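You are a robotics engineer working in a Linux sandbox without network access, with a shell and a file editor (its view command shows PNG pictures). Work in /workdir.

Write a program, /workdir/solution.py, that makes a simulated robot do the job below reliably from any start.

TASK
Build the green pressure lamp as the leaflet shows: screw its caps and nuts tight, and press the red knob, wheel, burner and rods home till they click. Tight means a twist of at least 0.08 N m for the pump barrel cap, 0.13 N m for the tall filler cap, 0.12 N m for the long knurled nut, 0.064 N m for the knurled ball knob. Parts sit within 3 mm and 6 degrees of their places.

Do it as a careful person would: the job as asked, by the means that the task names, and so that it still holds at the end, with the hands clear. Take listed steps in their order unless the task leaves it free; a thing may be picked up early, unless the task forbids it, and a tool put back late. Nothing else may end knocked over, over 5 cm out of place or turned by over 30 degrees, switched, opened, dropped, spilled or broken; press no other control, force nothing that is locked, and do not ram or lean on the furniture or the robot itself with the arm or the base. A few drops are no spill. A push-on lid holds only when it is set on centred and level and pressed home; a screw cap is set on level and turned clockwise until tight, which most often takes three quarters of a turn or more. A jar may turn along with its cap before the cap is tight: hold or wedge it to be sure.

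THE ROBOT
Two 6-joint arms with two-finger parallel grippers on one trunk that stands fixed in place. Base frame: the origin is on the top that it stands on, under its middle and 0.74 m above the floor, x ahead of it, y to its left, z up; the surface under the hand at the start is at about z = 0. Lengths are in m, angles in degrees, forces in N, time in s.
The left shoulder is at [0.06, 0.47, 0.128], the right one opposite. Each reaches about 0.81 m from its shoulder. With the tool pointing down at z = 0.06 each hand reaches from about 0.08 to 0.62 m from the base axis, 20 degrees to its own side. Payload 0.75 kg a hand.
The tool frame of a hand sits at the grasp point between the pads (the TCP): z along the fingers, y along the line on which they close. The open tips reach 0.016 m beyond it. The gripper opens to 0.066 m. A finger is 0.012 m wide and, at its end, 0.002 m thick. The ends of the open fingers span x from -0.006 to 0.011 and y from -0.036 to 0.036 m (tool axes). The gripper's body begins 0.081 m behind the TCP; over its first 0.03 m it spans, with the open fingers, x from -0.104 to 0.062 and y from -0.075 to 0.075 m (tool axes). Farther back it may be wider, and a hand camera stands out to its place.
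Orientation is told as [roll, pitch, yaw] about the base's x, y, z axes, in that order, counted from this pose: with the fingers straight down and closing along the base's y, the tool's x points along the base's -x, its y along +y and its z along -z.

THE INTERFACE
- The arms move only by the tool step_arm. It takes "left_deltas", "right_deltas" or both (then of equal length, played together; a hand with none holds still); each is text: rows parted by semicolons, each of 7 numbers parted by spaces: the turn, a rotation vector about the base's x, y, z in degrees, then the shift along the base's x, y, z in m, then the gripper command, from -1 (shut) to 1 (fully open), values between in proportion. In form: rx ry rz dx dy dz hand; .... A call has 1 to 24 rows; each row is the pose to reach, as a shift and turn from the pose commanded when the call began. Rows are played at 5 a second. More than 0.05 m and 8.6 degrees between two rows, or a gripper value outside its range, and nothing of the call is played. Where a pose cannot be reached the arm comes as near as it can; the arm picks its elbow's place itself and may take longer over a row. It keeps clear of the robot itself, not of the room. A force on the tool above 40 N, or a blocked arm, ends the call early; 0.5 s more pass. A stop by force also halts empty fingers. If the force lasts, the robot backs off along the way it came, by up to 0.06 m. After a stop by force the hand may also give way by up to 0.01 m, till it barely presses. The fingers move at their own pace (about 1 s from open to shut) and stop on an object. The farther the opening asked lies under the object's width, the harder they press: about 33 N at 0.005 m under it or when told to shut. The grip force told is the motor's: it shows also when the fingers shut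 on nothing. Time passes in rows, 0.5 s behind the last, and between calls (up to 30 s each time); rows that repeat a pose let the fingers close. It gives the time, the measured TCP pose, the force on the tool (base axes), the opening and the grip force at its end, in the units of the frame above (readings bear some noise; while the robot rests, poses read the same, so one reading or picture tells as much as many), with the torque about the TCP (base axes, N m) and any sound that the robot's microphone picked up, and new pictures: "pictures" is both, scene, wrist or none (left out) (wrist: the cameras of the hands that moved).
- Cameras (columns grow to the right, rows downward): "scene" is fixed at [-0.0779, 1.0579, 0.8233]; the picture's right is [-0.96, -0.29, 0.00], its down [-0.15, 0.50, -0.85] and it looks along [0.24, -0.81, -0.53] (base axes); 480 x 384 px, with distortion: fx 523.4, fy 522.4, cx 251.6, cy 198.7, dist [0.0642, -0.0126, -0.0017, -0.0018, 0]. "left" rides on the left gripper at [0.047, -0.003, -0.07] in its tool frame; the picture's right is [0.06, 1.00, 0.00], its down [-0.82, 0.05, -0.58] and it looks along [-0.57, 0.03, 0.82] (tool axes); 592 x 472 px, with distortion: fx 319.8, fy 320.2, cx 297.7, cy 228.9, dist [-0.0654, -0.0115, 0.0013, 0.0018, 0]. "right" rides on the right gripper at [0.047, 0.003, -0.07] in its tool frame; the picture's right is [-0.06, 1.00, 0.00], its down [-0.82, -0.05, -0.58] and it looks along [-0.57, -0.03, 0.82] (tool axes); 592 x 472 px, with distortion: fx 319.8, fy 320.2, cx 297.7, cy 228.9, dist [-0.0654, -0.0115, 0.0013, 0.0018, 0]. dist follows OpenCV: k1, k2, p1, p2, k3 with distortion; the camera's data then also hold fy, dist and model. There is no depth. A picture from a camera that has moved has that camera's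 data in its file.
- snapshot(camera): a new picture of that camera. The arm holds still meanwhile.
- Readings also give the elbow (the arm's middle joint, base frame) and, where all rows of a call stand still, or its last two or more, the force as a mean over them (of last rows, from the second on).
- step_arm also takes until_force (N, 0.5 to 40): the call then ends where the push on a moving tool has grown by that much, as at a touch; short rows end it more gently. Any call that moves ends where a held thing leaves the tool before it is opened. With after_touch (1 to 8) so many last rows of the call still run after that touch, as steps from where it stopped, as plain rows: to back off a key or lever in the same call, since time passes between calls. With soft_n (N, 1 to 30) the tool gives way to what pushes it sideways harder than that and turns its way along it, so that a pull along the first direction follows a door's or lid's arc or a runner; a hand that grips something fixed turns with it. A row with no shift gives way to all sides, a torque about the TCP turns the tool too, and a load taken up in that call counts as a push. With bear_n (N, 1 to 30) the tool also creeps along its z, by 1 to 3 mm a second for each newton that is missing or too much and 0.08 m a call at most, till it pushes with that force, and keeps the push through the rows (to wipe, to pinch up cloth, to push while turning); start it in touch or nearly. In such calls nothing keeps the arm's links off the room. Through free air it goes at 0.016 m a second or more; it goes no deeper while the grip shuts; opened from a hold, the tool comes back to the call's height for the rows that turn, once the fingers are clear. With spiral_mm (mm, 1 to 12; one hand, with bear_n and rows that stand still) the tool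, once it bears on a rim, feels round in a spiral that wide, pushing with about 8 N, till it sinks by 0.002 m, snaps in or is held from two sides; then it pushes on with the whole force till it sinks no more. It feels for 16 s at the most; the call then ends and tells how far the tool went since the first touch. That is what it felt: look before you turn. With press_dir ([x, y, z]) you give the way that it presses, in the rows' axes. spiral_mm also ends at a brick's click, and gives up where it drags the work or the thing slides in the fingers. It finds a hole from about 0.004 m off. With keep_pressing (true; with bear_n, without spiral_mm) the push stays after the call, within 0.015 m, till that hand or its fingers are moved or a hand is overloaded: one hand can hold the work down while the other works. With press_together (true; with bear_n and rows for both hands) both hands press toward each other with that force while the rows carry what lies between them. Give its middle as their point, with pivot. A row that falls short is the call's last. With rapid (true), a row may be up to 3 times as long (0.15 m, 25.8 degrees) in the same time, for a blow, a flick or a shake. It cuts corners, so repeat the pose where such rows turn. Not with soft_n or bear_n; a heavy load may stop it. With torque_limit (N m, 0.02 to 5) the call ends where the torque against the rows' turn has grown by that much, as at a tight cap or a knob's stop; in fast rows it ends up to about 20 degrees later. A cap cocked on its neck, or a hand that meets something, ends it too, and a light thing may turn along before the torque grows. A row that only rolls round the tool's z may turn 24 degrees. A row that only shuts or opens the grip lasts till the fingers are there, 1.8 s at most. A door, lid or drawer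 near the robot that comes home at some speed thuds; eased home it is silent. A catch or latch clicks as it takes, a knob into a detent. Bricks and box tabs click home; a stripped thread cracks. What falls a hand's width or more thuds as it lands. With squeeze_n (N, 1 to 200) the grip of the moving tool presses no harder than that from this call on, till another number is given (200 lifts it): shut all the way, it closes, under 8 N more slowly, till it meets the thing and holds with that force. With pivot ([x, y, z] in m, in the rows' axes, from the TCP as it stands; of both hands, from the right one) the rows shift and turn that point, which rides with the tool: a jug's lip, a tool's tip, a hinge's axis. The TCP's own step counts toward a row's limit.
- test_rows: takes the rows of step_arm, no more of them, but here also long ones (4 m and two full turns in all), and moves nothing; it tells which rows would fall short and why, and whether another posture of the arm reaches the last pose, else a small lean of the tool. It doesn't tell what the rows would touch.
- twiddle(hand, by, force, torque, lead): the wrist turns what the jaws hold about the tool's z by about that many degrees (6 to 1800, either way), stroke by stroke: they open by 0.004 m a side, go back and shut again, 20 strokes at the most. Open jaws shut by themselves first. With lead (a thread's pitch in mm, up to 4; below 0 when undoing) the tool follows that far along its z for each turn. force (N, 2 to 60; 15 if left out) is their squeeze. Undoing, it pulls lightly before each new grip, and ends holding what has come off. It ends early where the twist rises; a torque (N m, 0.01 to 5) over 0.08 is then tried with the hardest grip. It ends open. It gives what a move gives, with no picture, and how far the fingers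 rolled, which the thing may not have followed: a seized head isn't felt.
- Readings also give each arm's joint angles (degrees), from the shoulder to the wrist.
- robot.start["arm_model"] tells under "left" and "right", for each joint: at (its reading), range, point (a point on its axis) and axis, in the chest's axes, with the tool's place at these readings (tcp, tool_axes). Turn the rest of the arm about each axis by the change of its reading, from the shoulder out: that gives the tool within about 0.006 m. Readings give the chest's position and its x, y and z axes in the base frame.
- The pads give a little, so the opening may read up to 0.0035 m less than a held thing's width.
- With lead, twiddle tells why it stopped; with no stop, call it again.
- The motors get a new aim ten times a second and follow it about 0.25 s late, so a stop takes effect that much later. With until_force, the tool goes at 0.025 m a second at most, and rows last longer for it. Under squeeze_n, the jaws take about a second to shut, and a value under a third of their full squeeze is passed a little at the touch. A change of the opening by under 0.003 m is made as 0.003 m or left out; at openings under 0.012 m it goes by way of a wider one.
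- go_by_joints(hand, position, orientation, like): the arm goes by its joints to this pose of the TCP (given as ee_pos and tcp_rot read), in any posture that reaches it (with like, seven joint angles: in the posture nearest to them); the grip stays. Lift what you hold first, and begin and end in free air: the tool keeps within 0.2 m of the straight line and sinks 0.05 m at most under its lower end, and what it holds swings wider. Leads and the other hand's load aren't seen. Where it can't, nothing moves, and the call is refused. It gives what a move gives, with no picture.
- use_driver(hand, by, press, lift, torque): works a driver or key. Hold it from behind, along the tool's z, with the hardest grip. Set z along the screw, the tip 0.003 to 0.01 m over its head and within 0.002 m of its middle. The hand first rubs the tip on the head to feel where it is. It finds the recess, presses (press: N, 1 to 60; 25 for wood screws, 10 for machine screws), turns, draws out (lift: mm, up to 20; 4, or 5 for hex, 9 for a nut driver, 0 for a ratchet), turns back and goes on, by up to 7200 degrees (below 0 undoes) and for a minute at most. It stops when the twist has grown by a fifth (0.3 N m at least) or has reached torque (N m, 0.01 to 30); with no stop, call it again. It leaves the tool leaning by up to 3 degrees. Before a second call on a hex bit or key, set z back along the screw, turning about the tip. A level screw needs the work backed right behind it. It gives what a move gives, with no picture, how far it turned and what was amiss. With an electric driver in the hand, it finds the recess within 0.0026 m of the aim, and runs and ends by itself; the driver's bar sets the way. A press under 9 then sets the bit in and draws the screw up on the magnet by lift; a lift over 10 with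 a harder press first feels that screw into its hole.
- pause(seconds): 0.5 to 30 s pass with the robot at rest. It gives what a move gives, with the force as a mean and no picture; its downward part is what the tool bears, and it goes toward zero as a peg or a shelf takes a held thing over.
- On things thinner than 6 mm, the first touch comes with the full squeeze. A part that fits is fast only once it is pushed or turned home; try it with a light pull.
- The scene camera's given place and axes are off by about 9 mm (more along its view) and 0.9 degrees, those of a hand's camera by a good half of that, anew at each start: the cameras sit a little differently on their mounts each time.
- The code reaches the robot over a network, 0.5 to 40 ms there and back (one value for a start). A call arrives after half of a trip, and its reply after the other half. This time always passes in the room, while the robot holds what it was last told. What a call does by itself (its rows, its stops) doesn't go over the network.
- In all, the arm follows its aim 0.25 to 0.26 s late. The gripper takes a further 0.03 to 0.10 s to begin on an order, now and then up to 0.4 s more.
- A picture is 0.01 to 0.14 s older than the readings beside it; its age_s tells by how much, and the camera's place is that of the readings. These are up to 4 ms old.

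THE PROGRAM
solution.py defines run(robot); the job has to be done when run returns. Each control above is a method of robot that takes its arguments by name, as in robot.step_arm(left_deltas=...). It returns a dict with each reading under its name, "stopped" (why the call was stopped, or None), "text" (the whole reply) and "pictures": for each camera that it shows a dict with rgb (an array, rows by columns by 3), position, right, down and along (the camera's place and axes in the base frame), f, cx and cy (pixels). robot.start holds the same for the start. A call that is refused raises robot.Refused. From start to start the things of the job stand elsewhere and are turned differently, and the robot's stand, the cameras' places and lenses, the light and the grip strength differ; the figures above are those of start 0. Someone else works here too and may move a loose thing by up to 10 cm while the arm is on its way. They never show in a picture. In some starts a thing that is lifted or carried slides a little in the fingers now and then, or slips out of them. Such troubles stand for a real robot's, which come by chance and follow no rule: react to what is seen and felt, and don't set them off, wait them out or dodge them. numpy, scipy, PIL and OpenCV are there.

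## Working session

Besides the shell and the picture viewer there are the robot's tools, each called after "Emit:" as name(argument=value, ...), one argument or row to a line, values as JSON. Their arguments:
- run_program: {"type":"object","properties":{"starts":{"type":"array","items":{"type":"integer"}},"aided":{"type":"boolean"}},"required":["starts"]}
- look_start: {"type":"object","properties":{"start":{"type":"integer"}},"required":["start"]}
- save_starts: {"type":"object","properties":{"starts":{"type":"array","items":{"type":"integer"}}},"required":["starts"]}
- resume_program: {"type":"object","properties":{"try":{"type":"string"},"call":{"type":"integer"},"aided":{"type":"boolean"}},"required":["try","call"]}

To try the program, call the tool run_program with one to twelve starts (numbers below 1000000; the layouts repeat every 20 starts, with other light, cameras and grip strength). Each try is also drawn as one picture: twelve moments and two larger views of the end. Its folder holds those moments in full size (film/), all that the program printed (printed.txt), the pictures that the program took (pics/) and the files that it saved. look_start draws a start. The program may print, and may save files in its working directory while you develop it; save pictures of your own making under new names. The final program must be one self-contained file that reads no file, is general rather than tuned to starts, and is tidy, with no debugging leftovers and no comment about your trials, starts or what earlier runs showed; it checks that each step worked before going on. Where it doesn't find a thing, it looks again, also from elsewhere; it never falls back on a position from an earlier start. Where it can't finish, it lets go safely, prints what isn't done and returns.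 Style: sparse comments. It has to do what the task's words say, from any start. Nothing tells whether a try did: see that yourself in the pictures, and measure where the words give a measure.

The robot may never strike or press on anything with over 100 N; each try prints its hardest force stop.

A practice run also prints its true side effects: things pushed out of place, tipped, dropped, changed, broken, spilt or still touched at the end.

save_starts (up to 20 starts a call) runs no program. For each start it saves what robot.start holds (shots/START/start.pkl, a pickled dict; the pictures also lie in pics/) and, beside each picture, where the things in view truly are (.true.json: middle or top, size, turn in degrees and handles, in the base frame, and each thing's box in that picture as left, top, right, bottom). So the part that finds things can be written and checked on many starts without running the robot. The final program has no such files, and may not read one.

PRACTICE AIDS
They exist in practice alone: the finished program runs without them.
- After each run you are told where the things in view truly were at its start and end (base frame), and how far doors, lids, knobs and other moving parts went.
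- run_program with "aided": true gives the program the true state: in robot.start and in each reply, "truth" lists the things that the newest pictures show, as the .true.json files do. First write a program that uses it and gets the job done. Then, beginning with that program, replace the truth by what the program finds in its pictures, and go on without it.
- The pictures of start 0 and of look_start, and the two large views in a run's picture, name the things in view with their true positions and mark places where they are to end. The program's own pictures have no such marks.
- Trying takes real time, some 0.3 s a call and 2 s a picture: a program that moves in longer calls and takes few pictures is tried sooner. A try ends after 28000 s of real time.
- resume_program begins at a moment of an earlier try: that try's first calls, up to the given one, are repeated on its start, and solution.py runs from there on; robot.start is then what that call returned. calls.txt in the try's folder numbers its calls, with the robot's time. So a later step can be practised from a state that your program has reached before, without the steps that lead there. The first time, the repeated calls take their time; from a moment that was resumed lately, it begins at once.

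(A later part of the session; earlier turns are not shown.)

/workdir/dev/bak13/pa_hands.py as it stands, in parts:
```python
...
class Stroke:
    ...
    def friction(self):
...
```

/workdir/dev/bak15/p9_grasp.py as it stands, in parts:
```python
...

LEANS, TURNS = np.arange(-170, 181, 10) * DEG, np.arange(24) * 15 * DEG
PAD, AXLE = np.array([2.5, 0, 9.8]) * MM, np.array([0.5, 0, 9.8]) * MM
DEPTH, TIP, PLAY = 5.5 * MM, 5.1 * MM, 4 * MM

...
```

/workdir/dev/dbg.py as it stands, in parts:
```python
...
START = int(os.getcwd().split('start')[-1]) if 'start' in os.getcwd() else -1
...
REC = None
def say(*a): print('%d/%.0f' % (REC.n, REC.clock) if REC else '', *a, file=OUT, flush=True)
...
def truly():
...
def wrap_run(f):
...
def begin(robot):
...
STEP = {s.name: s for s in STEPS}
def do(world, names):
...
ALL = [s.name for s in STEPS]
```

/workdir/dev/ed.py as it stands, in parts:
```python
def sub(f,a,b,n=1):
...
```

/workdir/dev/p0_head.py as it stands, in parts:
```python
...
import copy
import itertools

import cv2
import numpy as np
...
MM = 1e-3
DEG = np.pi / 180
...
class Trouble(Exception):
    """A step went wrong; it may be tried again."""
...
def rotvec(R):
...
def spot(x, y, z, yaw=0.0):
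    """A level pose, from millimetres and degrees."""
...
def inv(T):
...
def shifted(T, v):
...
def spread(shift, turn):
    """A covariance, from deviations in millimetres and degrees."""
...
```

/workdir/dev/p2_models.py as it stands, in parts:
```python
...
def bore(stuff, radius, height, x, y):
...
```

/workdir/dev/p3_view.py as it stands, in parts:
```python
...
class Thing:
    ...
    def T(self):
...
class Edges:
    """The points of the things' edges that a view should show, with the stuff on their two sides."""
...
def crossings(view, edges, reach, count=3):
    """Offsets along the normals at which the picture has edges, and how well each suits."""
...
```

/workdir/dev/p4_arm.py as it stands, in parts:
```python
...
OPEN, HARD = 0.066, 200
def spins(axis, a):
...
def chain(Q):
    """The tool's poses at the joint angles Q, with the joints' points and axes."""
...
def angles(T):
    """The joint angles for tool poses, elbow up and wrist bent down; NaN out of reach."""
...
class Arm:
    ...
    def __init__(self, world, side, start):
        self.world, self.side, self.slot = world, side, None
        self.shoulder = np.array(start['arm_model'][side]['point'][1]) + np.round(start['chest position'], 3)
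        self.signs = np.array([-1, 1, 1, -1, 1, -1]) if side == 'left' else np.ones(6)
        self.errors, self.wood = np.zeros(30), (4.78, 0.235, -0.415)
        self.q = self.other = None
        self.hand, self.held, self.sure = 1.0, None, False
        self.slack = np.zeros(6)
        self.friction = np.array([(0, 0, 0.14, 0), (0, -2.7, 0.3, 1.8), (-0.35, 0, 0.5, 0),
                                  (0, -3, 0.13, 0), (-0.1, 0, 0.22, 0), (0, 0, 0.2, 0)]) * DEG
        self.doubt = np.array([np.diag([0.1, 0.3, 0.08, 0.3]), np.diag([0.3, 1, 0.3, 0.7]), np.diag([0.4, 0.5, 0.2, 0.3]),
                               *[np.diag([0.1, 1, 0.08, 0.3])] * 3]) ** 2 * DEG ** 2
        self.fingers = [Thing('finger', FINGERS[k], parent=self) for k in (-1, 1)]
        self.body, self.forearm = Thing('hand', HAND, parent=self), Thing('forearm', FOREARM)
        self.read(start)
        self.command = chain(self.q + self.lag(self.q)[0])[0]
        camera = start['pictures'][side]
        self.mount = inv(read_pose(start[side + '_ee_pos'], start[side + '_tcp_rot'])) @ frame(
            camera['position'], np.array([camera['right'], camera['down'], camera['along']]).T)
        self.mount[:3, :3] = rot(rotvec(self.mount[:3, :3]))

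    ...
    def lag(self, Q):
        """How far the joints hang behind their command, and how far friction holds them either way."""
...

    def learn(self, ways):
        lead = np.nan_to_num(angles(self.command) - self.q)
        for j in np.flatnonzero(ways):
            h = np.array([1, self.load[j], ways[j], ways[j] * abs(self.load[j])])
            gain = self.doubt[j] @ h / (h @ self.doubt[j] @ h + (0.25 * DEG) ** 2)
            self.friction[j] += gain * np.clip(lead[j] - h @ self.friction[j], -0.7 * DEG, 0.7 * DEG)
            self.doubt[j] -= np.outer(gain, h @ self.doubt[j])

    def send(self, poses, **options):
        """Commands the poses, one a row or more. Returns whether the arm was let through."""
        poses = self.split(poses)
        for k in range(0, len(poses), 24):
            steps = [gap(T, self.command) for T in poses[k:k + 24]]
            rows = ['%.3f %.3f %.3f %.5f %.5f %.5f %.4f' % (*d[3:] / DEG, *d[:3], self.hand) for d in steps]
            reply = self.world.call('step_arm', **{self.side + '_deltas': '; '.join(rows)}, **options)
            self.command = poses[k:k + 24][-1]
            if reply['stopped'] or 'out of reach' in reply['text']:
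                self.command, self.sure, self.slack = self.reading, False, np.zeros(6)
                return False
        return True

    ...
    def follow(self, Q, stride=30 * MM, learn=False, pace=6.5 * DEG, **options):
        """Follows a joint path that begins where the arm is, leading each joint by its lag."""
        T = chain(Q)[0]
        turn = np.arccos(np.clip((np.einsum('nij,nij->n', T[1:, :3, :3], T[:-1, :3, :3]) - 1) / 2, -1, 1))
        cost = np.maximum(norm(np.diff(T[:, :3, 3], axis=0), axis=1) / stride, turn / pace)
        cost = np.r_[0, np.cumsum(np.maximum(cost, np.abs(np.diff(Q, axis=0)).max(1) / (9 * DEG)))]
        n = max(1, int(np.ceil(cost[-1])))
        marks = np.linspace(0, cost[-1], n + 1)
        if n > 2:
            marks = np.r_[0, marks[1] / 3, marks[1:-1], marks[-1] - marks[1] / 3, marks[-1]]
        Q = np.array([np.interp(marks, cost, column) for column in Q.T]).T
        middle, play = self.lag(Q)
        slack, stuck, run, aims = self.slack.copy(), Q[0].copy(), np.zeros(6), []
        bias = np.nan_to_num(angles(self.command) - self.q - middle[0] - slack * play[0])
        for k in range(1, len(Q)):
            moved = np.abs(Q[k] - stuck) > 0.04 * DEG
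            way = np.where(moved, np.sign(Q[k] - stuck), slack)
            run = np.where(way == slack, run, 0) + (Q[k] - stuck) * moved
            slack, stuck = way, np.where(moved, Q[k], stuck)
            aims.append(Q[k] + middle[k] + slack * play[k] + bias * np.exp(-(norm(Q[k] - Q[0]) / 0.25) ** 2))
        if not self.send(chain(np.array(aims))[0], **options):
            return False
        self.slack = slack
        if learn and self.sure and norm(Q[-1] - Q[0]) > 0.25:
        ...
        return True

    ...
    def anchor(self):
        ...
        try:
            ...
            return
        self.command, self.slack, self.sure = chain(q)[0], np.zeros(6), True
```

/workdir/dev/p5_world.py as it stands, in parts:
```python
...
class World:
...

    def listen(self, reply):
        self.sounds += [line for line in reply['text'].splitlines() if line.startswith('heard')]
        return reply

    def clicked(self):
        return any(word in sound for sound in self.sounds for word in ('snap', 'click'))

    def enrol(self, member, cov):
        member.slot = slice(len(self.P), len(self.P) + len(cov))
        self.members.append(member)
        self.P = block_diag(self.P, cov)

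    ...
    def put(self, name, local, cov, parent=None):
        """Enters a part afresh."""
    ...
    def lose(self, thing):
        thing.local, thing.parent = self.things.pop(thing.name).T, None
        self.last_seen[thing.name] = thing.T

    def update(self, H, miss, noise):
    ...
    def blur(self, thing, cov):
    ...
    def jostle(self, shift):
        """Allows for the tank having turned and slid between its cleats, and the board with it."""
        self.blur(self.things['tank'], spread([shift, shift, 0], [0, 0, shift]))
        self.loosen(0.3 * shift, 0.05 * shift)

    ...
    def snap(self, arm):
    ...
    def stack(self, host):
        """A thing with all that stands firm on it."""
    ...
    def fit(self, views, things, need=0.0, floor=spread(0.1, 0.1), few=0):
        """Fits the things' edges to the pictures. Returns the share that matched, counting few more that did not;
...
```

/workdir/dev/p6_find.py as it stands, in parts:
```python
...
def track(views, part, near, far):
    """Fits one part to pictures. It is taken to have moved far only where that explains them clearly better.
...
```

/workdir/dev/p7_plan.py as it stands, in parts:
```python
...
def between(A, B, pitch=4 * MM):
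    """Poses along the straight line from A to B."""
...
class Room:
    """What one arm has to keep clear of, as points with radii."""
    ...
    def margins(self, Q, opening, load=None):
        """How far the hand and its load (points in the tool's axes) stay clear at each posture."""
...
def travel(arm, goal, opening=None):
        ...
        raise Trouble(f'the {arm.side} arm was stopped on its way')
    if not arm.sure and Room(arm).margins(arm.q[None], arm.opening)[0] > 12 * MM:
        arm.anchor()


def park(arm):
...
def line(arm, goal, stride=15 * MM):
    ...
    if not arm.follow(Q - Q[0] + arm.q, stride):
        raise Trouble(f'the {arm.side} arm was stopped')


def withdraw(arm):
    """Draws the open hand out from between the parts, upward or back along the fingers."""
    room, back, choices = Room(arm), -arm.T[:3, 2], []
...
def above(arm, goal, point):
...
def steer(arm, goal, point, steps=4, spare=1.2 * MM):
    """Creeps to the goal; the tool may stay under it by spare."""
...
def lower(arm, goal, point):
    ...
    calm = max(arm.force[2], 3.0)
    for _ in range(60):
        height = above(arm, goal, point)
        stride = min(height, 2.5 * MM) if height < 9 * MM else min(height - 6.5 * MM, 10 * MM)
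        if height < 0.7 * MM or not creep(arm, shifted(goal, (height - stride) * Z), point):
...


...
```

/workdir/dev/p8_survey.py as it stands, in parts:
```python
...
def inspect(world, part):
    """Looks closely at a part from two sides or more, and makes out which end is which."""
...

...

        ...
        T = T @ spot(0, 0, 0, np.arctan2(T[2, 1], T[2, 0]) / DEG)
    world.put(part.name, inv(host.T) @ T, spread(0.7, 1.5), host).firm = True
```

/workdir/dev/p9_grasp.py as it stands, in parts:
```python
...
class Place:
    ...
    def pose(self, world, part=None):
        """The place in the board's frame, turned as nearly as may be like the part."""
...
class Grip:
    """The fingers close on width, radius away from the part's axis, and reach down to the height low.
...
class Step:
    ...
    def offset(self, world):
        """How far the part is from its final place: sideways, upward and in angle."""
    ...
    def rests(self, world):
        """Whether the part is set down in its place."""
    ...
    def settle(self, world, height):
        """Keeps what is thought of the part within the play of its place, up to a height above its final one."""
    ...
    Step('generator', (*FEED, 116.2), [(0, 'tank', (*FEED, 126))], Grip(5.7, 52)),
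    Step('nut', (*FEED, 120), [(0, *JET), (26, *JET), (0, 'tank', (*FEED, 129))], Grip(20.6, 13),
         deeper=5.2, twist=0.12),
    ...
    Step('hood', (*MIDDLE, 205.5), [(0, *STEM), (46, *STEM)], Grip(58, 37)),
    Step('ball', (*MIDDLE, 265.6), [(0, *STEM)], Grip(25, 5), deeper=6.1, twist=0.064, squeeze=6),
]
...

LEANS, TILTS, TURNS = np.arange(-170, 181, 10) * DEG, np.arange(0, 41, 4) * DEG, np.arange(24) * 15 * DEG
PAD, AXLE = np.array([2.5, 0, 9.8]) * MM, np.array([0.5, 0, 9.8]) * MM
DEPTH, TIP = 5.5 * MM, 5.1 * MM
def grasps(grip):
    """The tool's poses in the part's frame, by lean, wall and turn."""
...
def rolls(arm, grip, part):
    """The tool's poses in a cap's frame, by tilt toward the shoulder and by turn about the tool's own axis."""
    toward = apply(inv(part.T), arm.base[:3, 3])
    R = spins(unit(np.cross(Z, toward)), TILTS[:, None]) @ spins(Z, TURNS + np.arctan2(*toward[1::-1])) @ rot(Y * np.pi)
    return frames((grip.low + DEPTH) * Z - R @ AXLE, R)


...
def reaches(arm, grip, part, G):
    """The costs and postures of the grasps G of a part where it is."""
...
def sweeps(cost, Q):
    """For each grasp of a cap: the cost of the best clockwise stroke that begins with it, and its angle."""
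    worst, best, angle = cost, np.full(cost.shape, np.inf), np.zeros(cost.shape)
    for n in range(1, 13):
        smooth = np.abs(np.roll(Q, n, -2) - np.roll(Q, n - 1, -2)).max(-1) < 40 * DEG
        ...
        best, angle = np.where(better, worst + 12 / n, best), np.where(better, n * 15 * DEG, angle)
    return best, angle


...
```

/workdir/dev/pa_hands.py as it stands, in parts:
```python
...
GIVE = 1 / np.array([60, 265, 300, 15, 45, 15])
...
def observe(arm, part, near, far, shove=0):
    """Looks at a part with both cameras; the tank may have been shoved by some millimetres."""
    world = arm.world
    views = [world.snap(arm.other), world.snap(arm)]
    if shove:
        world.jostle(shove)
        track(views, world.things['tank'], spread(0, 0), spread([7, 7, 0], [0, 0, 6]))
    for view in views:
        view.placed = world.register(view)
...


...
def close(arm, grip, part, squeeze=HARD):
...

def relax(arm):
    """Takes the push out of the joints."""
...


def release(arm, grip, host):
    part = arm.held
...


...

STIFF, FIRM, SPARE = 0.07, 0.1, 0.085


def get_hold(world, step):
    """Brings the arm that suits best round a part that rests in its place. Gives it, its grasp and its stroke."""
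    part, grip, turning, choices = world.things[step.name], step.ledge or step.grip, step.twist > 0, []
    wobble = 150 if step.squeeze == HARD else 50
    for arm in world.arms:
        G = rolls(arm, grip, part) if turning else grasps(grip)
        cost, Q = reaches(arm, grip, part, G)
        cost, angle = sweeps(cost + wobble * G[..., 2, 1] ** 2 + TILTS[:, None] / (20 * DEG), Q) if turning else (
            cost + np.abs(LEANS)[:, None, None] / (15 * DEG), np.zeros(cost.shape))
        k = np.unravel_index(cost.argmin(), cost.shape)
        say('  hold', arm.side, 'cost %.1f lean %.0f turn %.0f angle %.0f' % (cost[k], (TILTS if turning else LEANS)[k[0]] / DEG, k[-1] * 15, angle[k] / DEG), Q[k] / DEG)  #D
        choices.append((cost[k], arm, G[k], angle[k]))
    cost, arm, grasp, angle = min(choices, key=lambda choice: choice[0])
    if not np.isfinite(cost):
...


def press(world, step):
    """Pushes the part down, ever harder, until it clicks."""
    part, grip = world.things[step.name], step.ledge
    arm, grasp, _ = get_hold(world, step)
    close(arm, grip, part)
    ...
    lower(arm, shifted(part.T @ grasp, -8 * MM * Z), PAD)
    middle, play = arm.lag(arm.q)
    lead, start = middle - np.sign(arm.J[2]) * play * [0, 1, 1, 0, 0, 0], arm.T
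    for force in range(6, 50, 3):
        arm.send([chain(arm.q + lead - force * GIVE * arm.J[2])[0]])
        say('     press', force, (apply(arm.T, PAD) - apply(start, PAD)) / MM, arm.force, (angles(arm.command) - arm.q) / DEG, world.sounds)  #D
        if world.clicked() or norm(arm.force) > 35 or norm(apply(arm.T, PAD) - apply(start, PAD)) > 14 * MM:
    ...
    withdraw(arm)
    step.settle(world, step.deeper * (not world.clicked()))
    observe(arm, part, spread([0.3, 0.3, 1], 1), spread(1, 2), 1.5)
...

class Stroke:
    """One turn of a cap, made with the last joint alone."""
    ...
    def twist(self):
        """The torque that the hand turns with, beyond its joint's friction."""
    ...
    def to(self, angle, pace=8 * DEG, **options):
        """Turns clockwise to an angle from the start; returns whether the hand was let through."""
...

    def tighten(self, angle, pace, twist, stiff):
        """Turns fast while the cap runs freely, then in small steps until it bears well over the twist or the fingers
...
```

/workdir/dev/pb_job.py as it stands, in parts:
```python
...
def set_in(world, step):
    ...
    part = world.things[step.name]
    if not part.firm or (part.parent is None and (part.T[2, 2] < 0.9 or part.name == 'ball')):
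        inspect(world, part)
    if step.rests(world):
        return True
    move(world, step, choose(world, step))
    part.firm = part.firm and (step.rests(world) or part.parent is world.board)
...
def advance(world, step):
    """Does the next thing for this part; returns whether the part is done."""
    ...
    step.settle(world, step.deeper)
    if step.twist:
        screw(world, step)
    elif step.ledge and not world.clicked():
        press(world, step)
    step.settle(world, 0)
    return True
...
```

```bash
cd /workdir/dev; mkdir -p bak16; cp p*.py params.json dbg.py bak16/; cat > /tmp/e.py <<'EOF'
from ed import *
sub('p0_head.py',"import itertools\n","import itertools\nimport re\n")
# arm
sub('p4_arm.py',"        self.slack = np.zeros(6)\n        self.friction","        self.slack = self.idle = np.zeros(6)\n        self.friction")
sub('p4_arm.py',"""    def learn(self, ways):""","""    def surplus(self):
        \"\"\"How far the command leads the joints beyond their lag and friction.\"\"\"
        middle, play = self.lag(self.q)
        return np.nan_to_num(angles(self.command) - self.q - middle - self.slack * play)

    def learn(self, ways):""")
sub('p4_arm.py',"""                self.command, self.sure, self.slack = self.reading, False, np.zeros(6)
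""","""                self.command, self.sure, self.slack, self.idle = self.reading, False, np.zeros(6), np.zeros(6)
""")
sub('p4_arm.py',"""        slack, stuck, run, aims = self.slack.copy(), Q[0].copy(), np.zeros(6), []
        bias = np.nan_to_num(angles(self.command) - self.q - middle[0] - slack * play[0])
""","""        slack, stuck, run, bias, aims = self.slack, Q[0], np.zeros(6), self.surplus(), []
""")
sub('p4_arm.py',"self.command, self.slack, self.sure = chain(q)[0], np.zeros(6), True","self.command, self.sure, self.slack, self.idle = chain(q)[0], True, np.zeros(6), np.zeros(6)")
# world
between('p5_world.py',"    def listen(self, reply):","    def enrol(",'''    def listen(self, reply):
        self.sounds += re.findall(r'snap|click|pop', ' '.join(re.findall(r'(?m)^heard.*', reply['text'])))
        return reply

    def popped(self):
        return self.sounds[-1:] == ['pop']

    def clicked(self):
        return bool(self.sounds) and not self.popped()

''')
sub('p5_world.py',"""        thing.local, thing.parent = self.things.pop(thing.name).T, None
        self.last_seen[thing.name] = thing.T
""","""        thing.local, thing.parent = thing.T, None
        self.last_seen[thing.name] = self.things.pop(thing.name, thing).T
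""")
sub('p5_world.py',"""        \"\"\"Allows for the tank having turned and slid between its cleats, and the board with it.\"\"\"
        self.blur(self.things['tank'], spread([shift, shift, 0], [0, 0, shift]))
""","""        \"\"\"Allows for the tank having turned and slid between its cleats, its parts on it, and the board with it.\"\"\"
        tank, *parts = self.stack(self.things['tank'])
        self.blur(tank, spread([shift, shift, 0], [0, 0, shift]))
        for part in parts:
            self.blur(part, spread(0, [0, 0, 0.4 * shift * (len(part.shapes) > 1)]))
""")
# spin
open('p6_find.py','a').write('''

def spin(views, part, limit):
    """Turns a part about its axis, with all that stands on it, to where it clearly best matches the pictures."""
    world, start, scores = views[0].arm.world, part.local, {}
    for angle in range(-limit, limit + 1, 2):
        part.local, hits = start @ spot(0, 0, 0, angle), []
        for view in views:
            edges = Edges(view, world.stack(part), [*world.things.values(), *view.hands], 4.0)
            turning = np.abs((np.cross(part.T[:3, 2], edges.P - part.T[:3, 3]) * edges.push).sum(1)) > 0.15 / DEG
            if turning.any():
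                offsets, merit = crossings(view, edges, 4)
                hits += list((merit * np.exp(-0.5 * (offsets / 1.5) ** 2)).max(1)[turning])
        scores[angle] = sum(hits) / (len(hits) + 15) + 0.06 * (angle == 0)
    part.local = start @ spot(0, 0, 0, max(scores, key=scores.get))
    say('   spin', part.name, max(scores, key=scores.get), '%.2f at0 %.2f' % (max(scores.values()), scores[0] - 0.06))  #D
''')
sub('p8_survey.py',"""    world.put(part.name, inv(host.T) @ T, spread(0.7, 1.5), host).firm = True
""","""    world.put(part.name, inv(host.T) @ T, spread(0.7, 1.5), host).firm = True
    if len(part.shapes) > 1:
        spin(views, part, 180)
""")
# plan
sub('p7_plan.py',"    if not arm.sure and Room(arm).margins(arm.q[None], arm.opening)[0] > 12 * MM:","    if Room(arm).margins(arm.q[None], arm.opening)[0] > 6 * MM:")
sub('p7_plan.py',"""        raise Trouble(f'the {arm.side} arm was stopped')


def withdraw""","""        raise Trouble(f'the {arm.side} arm was stopped')
    arm.idle, arm.sure = arm.surplus(), False


def withdraw""")
sub('p7_plan.py',"""    for _ in range(60):
        height = above(arm, goal, point)
        stride = min(height, 2.5 * MM) if height < 9 * MM else""","""    for k in range(60):
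        height = above(arm, goal, point)
        stride = min(height, 2.5 * MM) if height < 9 * MM or k < 2 else""")
# grasps
sub('p9_grasp.py',"Grip(20.6, 13),","Grip(20.6, 15),")
sub('p9_grasp.py',"Grip(25, 5), deeper=6.1, twist=0.064, squeeze=6),","Grip(25, 9),\n         deeper=6.1, twist=0.064, ledge=Grip(0, 26), squeeze=10),")
sub('p9_grasp.py',"""LEANS, TILTS, TURNS = np.arange(-170, 181, 10) * DEG, np.arange(0, 41, 4) * DEG, np.arange(24) * 15 * DEG
""","""LEANS, TURNS = np.arange(-170, 181, 10) * DEG, np.arange(24) * 15 * DEG
TILTS, ROLLS = np.arange(0, 41, 4) * DEG, np.arange(48) * 7.5 * DEG
""")
sub('p9_grasp.py',"spins(Z, TURNS + np.arctan2(*toward[1::-1]))","spins(Z, ROLLS + np.arctan2(*toward[1::-1]))")
between('p9_grasp.py',"    for n in range(1, 13):","    return best, angle",'''    for n, swept in enumerate(ROLLS[1:25], 1):
        smooth = np.abs(np.roll(Q, n, -2) - np.roll(Q, n - 1, -2)).max(-1) < 40 * DEG
        worst = np.maximum(worst, np.where(smooth, np.roll(cost, n, -1), np.inf))
        better = worst + np.pi / swept < best
        best, angle = np.where(better, worst + np.pi / swept, best), np.where(better, swept, angle)
''')
# hands
f='pa_hands.py'
sub(f,"""        track(views, world.things['tank'], spread(0, 0), spread([7, 7, 0], [0, 0, 6]))
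""","""        track(views, tank, spread(0, 0), spread([7, 7, 0], [0, 0, 6]))
    if shove > 1:
        spin(views, tank, 36)
        world.jostle(1.5)
        world.fit(views, world.stack(tank), 0.3)
""")
sub(f,"""    world = arm.world
    views = [world.snap(arm.other)""","""    world, tank = arm.world, arm.world.things['tank']
    views = [world.snap(arm.other)""")
between(f,"def relax(arm):","def release(",'''def bear(arm, force):
    """Makes the hand push down with about that force."""
    middle, play = arm.lag(arm.q)
    arm.slack = -np.sign(force * arm.J[2]) * [0, 1, 1, 0, 0, 0]
    arm.send([chain(arm.q + middle + arm.idle + arm.slack * play - force * GIVE * arm.J[2])[0]])


def relax(arm):
    bear(arm, 0)


''')
between(f,"STIFF, FIRM, SPARE","    cost, arm, grasp, angle = min(",'''STIFF, FIRM, SPARE = 0.07, 0.1, 0.085
PITCH = 1.15 * MM


def get_hold(world, step, turning):
    """Brings the arm that suits best round a part that rests in its place. Gives it, its grasp and its stroke."""
    part, grip, choices = world.things[step.name], step.grip if turning else step.ledge, []
    for arm in world.arms:
        G = rolls(arm, grip, part) if turning else grasps(grip)
        cost, Q = reaches(arm, grip, part, G)
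        cost, angle = sweeps(cost + 130 * G[..., 2, 1] ** 2 + TILTS[:, None] / (20 * DEG), Q) if turning else (
            cost + np.abs(LEANS)[:, None, None] / (15 * DEG), np.zeros(cost.shape))
        k = np.unravel_index(cost.argmin(), cost.shape)
        say('  hold', arm.side, 'cost %.1f lean %.0f turn %.0f angle %.0f' % (cost[k], (TILTS if turning else LEANS)[k[0]] / DEG, k[-1] * (7.5 if turning else 15), angle[k] / DEG), Q[k] / DEG)  #D
        choices.append((cost[k], arm, G[k], angle[k]))
''')
sub(f,"arm, grasp, _ = get_hold(world, step)","arm, grasp, _ = get_hold(world, step, False)")
sub(f,"""    middle, play = arm.lag(arm.q)
    lead, start = middle - np.sign(arm.J[2]) * play * [0, 1, 1, 0, 0, 0], arm.T
    for force in range(6, 50, 3):
        arm.send([chain(arm.q + lead - force * GIVE * arm.J[2])[0]])
""","""    start = arm.T
    for force in range(6, 50, 3):
        bear(arm, force)
""")
sub(f,"step.settle(world, step.deeper * (not world.clicked()))","step.settle(world, step.deeper * (step.twist > 0 or not world.clicked()))")
between(f,"    def tighten(self",None,'''    def tighten(self, angle, pace, twist, stiff, push):
        """Turns fast while the cap runs freely. Once it is stiff, the hand pushes down to keep the tank from turning
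        along, and turns in small steps until the cap bears well over the twist or the fingers slide on it.
        Returns the most that it bore."""
        last, most, slow, strained = 0.0, 0.0, 5 * stiff, 0
        while self.angle < angle + (5 if slow else -1) * DEG and strained < 8 and most < twist + SPARE:
            if slow and push:
                bear(self.arm, push)
                self.angle, push = self.arm.q[5] - self.start, 0
            if slow:
                self.to(self.angle + 1.5 * DEG)
            elif not self.to(min(self.angle + 16 * pace, angle), pace, torque_limit=0.11):
                slow = 6
            last, most = self.twist(), max(most, (last + self.twist()) / 2)
            slow = max(slow - 1, 4 * (last > STIFF))
            strained += most > max(twist, FIRM)
        return most


def screw(world, step):
    """Turns the part clockwise, stroke by stroke, until it is down and bears its twist."""
    part, tank, grip = world.things[step.name], world.things['tank'], step.grip
    arm, grasp, angle = get_hold(world, step, True)
    borne, held, squeeze, push = 0.0, 0, step.squeeze, 65 * step.twist * (step.squeeze == HARD)
    for turns in np.arange(0, 10, angle / (2 * np.pi)):
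        relax(arm)
        close(arm, grip, part, squeeze)
        world.fixed.add(step.name)
        stroke, low = Stroke(arm), step.offset(world)[1] < 1.4 * MM
        borne = stroke.tighten(angle, (4 if low else 14) * DEG, step.twist, borne > STIFF, push)
        held += borne > max(step.twist, FIRM)
        tight = held == 3 or borne > step.twist + SPARE
        if (borne > STIFF or turns > 7) and borne < FIRM:
            squeeze = min(1.2 * squeeze, HARD)
        relax(arm)
        arm.grip(grip.loose)
        part.local = shifted(part.local, -PITCH * stroke.angle / (2 * np.pi) * Z * (step.offset(world)[1] > 0))
        observe(arm, part, spread([0.2, 0.2, 0.6], [0.3, 0.3, 0]), spread([1, 1, 2], [1, 1, 0]), 1 + (borne > STIFF))
        step.settle(world, step.deeper)
        say('   stroke', tight, 'borne %.2f' % borne, pose(part.local), 'tank', pose(tank.T), truly())  #D
        if tight or world.popped():
            break
        stroke.to(0, 22 * DEG)
        # The tank creeps along with the cap; gripping a little to one side draws it back.
        back = np.cross(part.T[:3, 3] - tank.T[:3, 3], Z) * np.clip(rotvec(tank.T[:3, :3])[2] / 4, -DEG, DEG)
        steer(arm, shifted(part.T @ grasp, back - 1 * MM * Z), AXLE, 3)
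    withdraw(arm)
    observe(arm, part, spread(0.5, 0.5), spread([1, 1, 2], 1), 1.5)
    if world.popped():
        raise Trouble(f'what the {part.name} is screwed to has come loose')
    if not tight or step.offset(world)[1] > 2 * MM:
        raise Trouble(f'the {part.name} is not tight')
''')
f='pb_job.py'
sub(f,"""    if not part.firm or (part.parent is None and (part.T[2, 2] < 0.9 or part.name == 'ball')):
        inspect(world, part)
    if step.rests(world):
        return True
""","""    if part.parent not in world.arms:
        if not part.firm or (part.parent is None and (part.T[2, 2] < 0.9 or part.name == 'ball')):
            inspect(world, part)
        if step.rests(world):
            return True
""")
sub(f,"""    if step.twist:
        screw(world, step)
    elif step.ledge and not world.clicked():
        press(world, step)
""","""    if step.ledge and (world.popped() if step.twist else not world.clicked()):
        press(world, step)
    if step.twist:
        screw(world, step)
""")
EOF
PYTHONPATH=. python /tmp/e.py && grep -n "idle\|\.sure" p*.py | cut -c1-150; cat t_job.py
```

```text
p4_arm.py:75:        self.hand, self.held, self.sure = 1.0, None, False
p4_arm.py:76:        self.slack = self.idle = np.zeros(6)
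p4_arm.py:174:                self.command, self.sure, self.slack, self.idle = self.reading, False, np.zeros(6), np.zeros(6)
p4_arm.py:204:        if learn and self.sure and norm(Q[-1] - Q[0]) > 0.25:
p4_arm.py:229:        self.command, self.sure, self.slack, self.idle = chain(q)[0], True, np.zeros(6), np.zeros(6)
p7_plan.py:164:    arm.idle, arm.sure = arm.surplus(), False
p9_grasp.py:250:    """Brings the idle arm to where it best sees the part, held at the poses, and the lamp beside it.
pa_hands.py:96:    arm.send([chain(arm.q + middle + arm.idle + arm.slack * play - force * GIVE * arm.J[2])[0]])
from t_plan import *
import off,traceback
G=vars(off);LOUD=[]
def say_(*a):
    s=' '.join(map(str,a))
    if any(k in s for k in('plan','hold','TROUBLE','watch')): LOUD.append(s)
G['say']=say_;G['traceback']=traceback
B0=frame(np.array([68.6,-194,16.9])*MM,rot(np.array([-46.5,-53.2,-16.7])*DEG));C0=np.array([14,-138,0])*MM
def full(st,seed=0):
    rb,w=mkworld(st);tr=truth_of(st);o=origin(tr);rnd=np.random.default_rng(st+100*seed)
    for a in w.arms: a.view=View(rb.start['pictures'][a.side],a.camera(),a.wood);a.view.arm=a
    for n,T in HOMES.items(): w.put(n,T,spread(1,1))
    for n in ZONES:
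        c=np.array(tr[n]['centre'])-o if n in tr else np.array([-.16,-.04,0]) if n=='ball' else np.array([-.18,-.12,.01])
        if n=='burner':
            if tr[n]['tilt']>10: w.put(n,frame(c*[1,1,0],rot(Z*(tr[n]['yaw']+130)*DEG))@shifted(B0,-C0),spread(1,1))
        elif n=='nut':
            R=rot(Z*rnd.uniform(0,6.3))@rot(Y*90*DEG);c[2]=floor(c)+.0103;w.put(n,frame(c-R@Z*.015,R),spread(1,1))
        else:
            if n=='ball':
                O=np.vstack([apply(t.T,t.cloud) for t in list(w.things.values())[1:]])
                while 1:
                    c=np.r_[rnd.uniform(-.2,-.15),rnd.uniform(-.29,-.02),0]
                    if norm(O[:,:2]-c[:2],axis=1).min()>.035: break
            w.put(n,frame(np.r_[c[:2],floor(c)]),spread(1,1))
    return rb,w
S={}
def look_(arm): arm.view.T=arm.camera();return arm.view
def observe_(arm,part,*a):
    if part is not arm.held and 'T' in S:
        part.local=inv(part.parent.T)@S.pop('T')
    return True
_move,_press,_screw=move,press,screw
def move_(w,step,plan):
    _rel=G['release']
    def rel(arm,grip,host):
        S['T']=shifted(plan.place.pose(w,arm.held),-step.deeper*Z*(step.falls and plan.place is step.place));_rel(arm,grip,host)
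    G['release']=rel
    try:_move(w,step,plan)
    finally:G['release']=_rel
def press_(w,step):
    w.sounds.append('snap');S['T']=shifted(w.things[step.name].T,-step.deeper*Z);_press(w,step)
def screw_(w,step):
    S['n']=0;S['T']=shifted(w.things[step.name].T,-step.deeper*Z);_screw(w,step)
def run_(s,angle,pace,*a):
    s.to(angle,pace);S['n']+=1;return 1.0*(S['n']>1)
def inspect_(w,part):
    _p=G['which_way'];G['which_way']=lambda p,*a:(p.T,.8,True)
    try:_inspect(w,part)
    finally:G['which_way']=_p
_inspect=inspect
_grip=Arm.grip
def grip_(s,o,**k): _grip(s,o or S['width'],**k)
def close_(arm,grip,part,sq=200): S['width']=max(grip.width,1e-4);arm.grip(0)
G.update(look=look_,observe=observe_,track=lambda *a:True,move=move_,press=press_,screw=screw_,inspect=inspect_,close=close_)
Arm.grip=grip_;Stroke.tighten=run_
if __name__=='__main__':
  verbose='-v' in sys.argv
  for st in map(int,[a for a in sys.argv[1:] if a!='-v']):
    rb,w=full(st%20,st//20);T0=time.process_time()
    for a,y in((w.left,170),(w.right,-250)): aim(a,np.array([0,y,15])*MM,0,65,.3)
    out=[]
    for step in STEPS:
        t0=time.process_time();LOUD.clear();r0=rb.rows
        ok=build_in(w,step)
        P=[s for s in LOUD if 'plan' in s]
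        if len(P)>1 or not ok or float(P[0].split('cost ')[1].split()[0])>6: out.append('%s%s[%s]'%(step.name,'' if ok else '!!!',' '.join(s.split(' to ')[0].split()[-1][0]+s.split('cost ')[1].split()[0] for s in P)))
        if verbose or not ok: print(step.name,*LOUD[:12],sep='\n',flush=True)
    for a in w.arms: park(a)
    print('START',st,'%.0fs'%(time.process_time()-T0),' '.join(out),flush=True)
```

```bash
cd /workdir/dev; cat ../runs/01*/out.txt | grep -o "heard: [a-z ,]*" | sort | uniq -c; cat > exp11.py <<'EOF'
TRIES = 6
LIMIT = 3200
def poptest(world):
    step = STEP['ball']; part = world.things['ball']; world.sounds.clear()
    for a in world.arms: world.snap(a)
    say('POPTEST', [(t['name'], t['centre'], t['yaw'], t['tilt']) for t in REC.truth or []])
    arm, grasp, angle = get_hold(world, step, True)
    relax(arm); close(arm, step.grip, part); z = arm.T[2, 3]
    for f in range(2, 24, 2):
        bear(arm, -f); say('PULL', f, arm.force, '%.1f' % ((arm.T[2, 3] - z) / MM), world.sounds)
        if world.popped() or arm.T[2, 3] - z > 7 * MM: break
    relax(arm); arm.grip(step.grip.loose); withdraw(arm)
    if world.popped(): say('ADVANCE', advance(world, step), world.sounds)
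def run(robot):
    world = begin(robot)
    if do(world, ALL) and START % 3 == 2: poptest(world)
    for a in world.arms: park(a)
run = wrap_run(run)
EOF
sed -i 's/^def observe_(arm,part,\*a):/G["spin"]=lambda *a:None\ndef observe_(arm,part,*a):/' t_job.py
(OMP_NUM_THREADS=1 PYTHONPATH=$PYTHONPATH:. timeout 500 python t_job.py 0 14 -v > /tmp/j1.txt 2>&1 &  OMP_NUM_THREADS=1 PYTHONPATH=$PYTHONPATH:. timeout 500 python t_job.py 13 7 -v > /tmp/j2.txt 2>&1; wait); grep -h "START\|TROUBLE\|Error" /tmp/j1.txt /tmp/j2.txt | cut -c1-250; for f in /tmp/j1.txt /tmp/j2.txt; do awk '/^(pump cap|filler cap|nut|ball)$/{p=1;print;next} /^[a-z]/{p=0} p&&/hold/' $f | cut -c1-120; done
```

```text
     20 heard: pop
    504 heard: snap
     10 heard: thud
      2 heard: thud, thud
START 0 74s nut[r2.3 r3.8] rod 1[l1.4 r2.8]
START 14 73s baffle[l6.4] burner[r6.6] rod 1[l2.1 r1.8] rod 2[l2.1 r1.7] ring[l6.7]
START 13 75s burner[r6.3] rod 1[l1.5 r2.6] rod 2[l1.5 r2.6]
START 7 77s nut[r1.7 r4.0] rod 1[l2.0 r1.8] rod 2[l2.0 r1.8]
pump cap
  hold left cost 12.2 lean 16 turn 188 angle 38 [-65.86  44.98  45.55  -0.    73.46  -7.49]
  hold right cost 2.0 lean 0 turn 210 angle 180 [ 56.83  22.08  83.45   0.    74.47 -29.97]
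filler cap
  hold left cost 2.2 lean 0 turn 240 angle 180 [-60.46  32.35  65.41   0.    82.24 -59.95]
  hold right cost 4.9 lean 4 turn 262 angle 158 [ 63.4   41.31  49.74  -0.    84.95 -82.45]
nut
  hold left cost 6.5 lean 8 turn 225 angle 90 [-65.92  34.58  51.82  -0.01  85.61 -44.96]
  hold right cost 2.4 lean 0 turn 232 angle 180 [ 63.17  28.05  62.46   0.    89.49 -52.45]
ball
  hold left cost 13.2 lean 36 turn 195 angle 30 [-63.42  16.66  61.09  -0.01  66.24 -14.98]
  hold right cost 10.5 lean 24 turn 202 angle 45 [ 60.42  14.37  60.19  -0.01  81.45 -22.47]
pump cap
  hold left cost 41.1 lean 32 turn 338 angle 7 [ -63.72   49.44   41.84   -0.01   56.72 -157.48]
  hold right cost 1.9 lean 0 turn 278 angle 165 [ 47.96  20.29  86.26   0.    73.45 -97.44]
filler cap
  hold left cost 7.1 lean 8 turn 225 angle 90 [-58.59  42.78  47.35  -0.01  81.87 -44.96]
  hold right cost 3.4 lean 0 turn 225 angle 180 [ 56.23  40.37  51.33   0.    88.3  -44.96]
nut
  hold left cost 11.7 lean 28 turn 195 angle 30 [-63.59  33.75  57.52  -0.01  60.74 -14.98]
  hold right cost 1.9 lean 0 turn 240 angle 180 [ 55.06  24.08  68.89   0.    87.03 -59.95]
ball
  hold left cost inf lean 0 turn 0 angle 0 [nan nan nan nan nan nan]
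  hold right cost 9.3 lean 20 turn 202 angle 45 [ 52.46  14.64  58.71  -0.01  86.66 -22.47]
pump cap
  hold left cost 16.6 lean 20 turn 180 angle 30 [-61.74  47.86  41.06  -0.    71.08  -0.  ]
  hold right cost 2.1 lean 0 turn 322 angle 158 [  51.89   27.66   74.42    0.     77.92 -142.46]
filler cap
  hold left cost 3.0 lean 0 turn 225 angle 180 [-55.8   38.96  53.85   0.    87.18 -44.96]
  hold right cost 8.5 lean 12 turn 210 angle 45 [ 58.96  40.05  52.76  -0.01  75.18 -29.97]
nut
  hold left cost 8.3 lean 16 turn 202 angle 45 [-61.34  32.77  56.08  -0.01  75.16 -22.48]
  hold right cost 3.5 lean 4 turn 202 angle 180 [ 58.2   30.54  58.41  -0.    87.05 -22.48]
ball
  hold left cost 14.2 lean 40 turn 195 angle 30 [-59.02  19.25  58.95  -0.01  61.8  -14.98]
  hold right cost 11.8 lean 28 turn 195 angle 30 [ 55.73  17.2   57.26  -0.01  77.54 -14.98]
pump cap
  hold left cost 34.8 lean 28 turn 345 angle 7 [ -67.64   46.59   45.78   -0.01   59.63 -164.98]
  hold right cost 1.8 lean 0 turn 210 angle 180 [ 53.05  14.6   94.88   0.    70.53 -29.97]
filler cap
  hold left cost 4.3 lean 4 turn 278 angle 180 [-63.01  39.71  52.62  -0.    83.67 -97.45]
  hold right cost 2.3 lean 0 turn 278 angle 180 [ 60.89  33.49  63.45   0.    83.06 -97.44]
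nut
  hold left cost 10.2 lean 20 turn 202 angle 45 [-67.91  35.45  52.31  -0.01  72.24 -22.48]
  hold right cost 1.8 lean 0 turn 240 angle 180 [ 60.29  18.41  77.67   0.    83.92 -59.94]
ball
  hold left cost 16.4 lean 40 turn 195 angle 30 [-65.54  24.84  50.14  -0.01  65.02 -14.98]
  hold right cost 7.6 lean 12 turn 210 angle 60 [ 57.37  15.09  56.44  -0.01  96.47 -29.97]
```

```bash
cd /workdir/dev; python build.py dbg.py exp11.py && python -m py_compile ../solution.py && wc -l ../solution.py
```

```text
2350 lines
2349 ../solution.py
```

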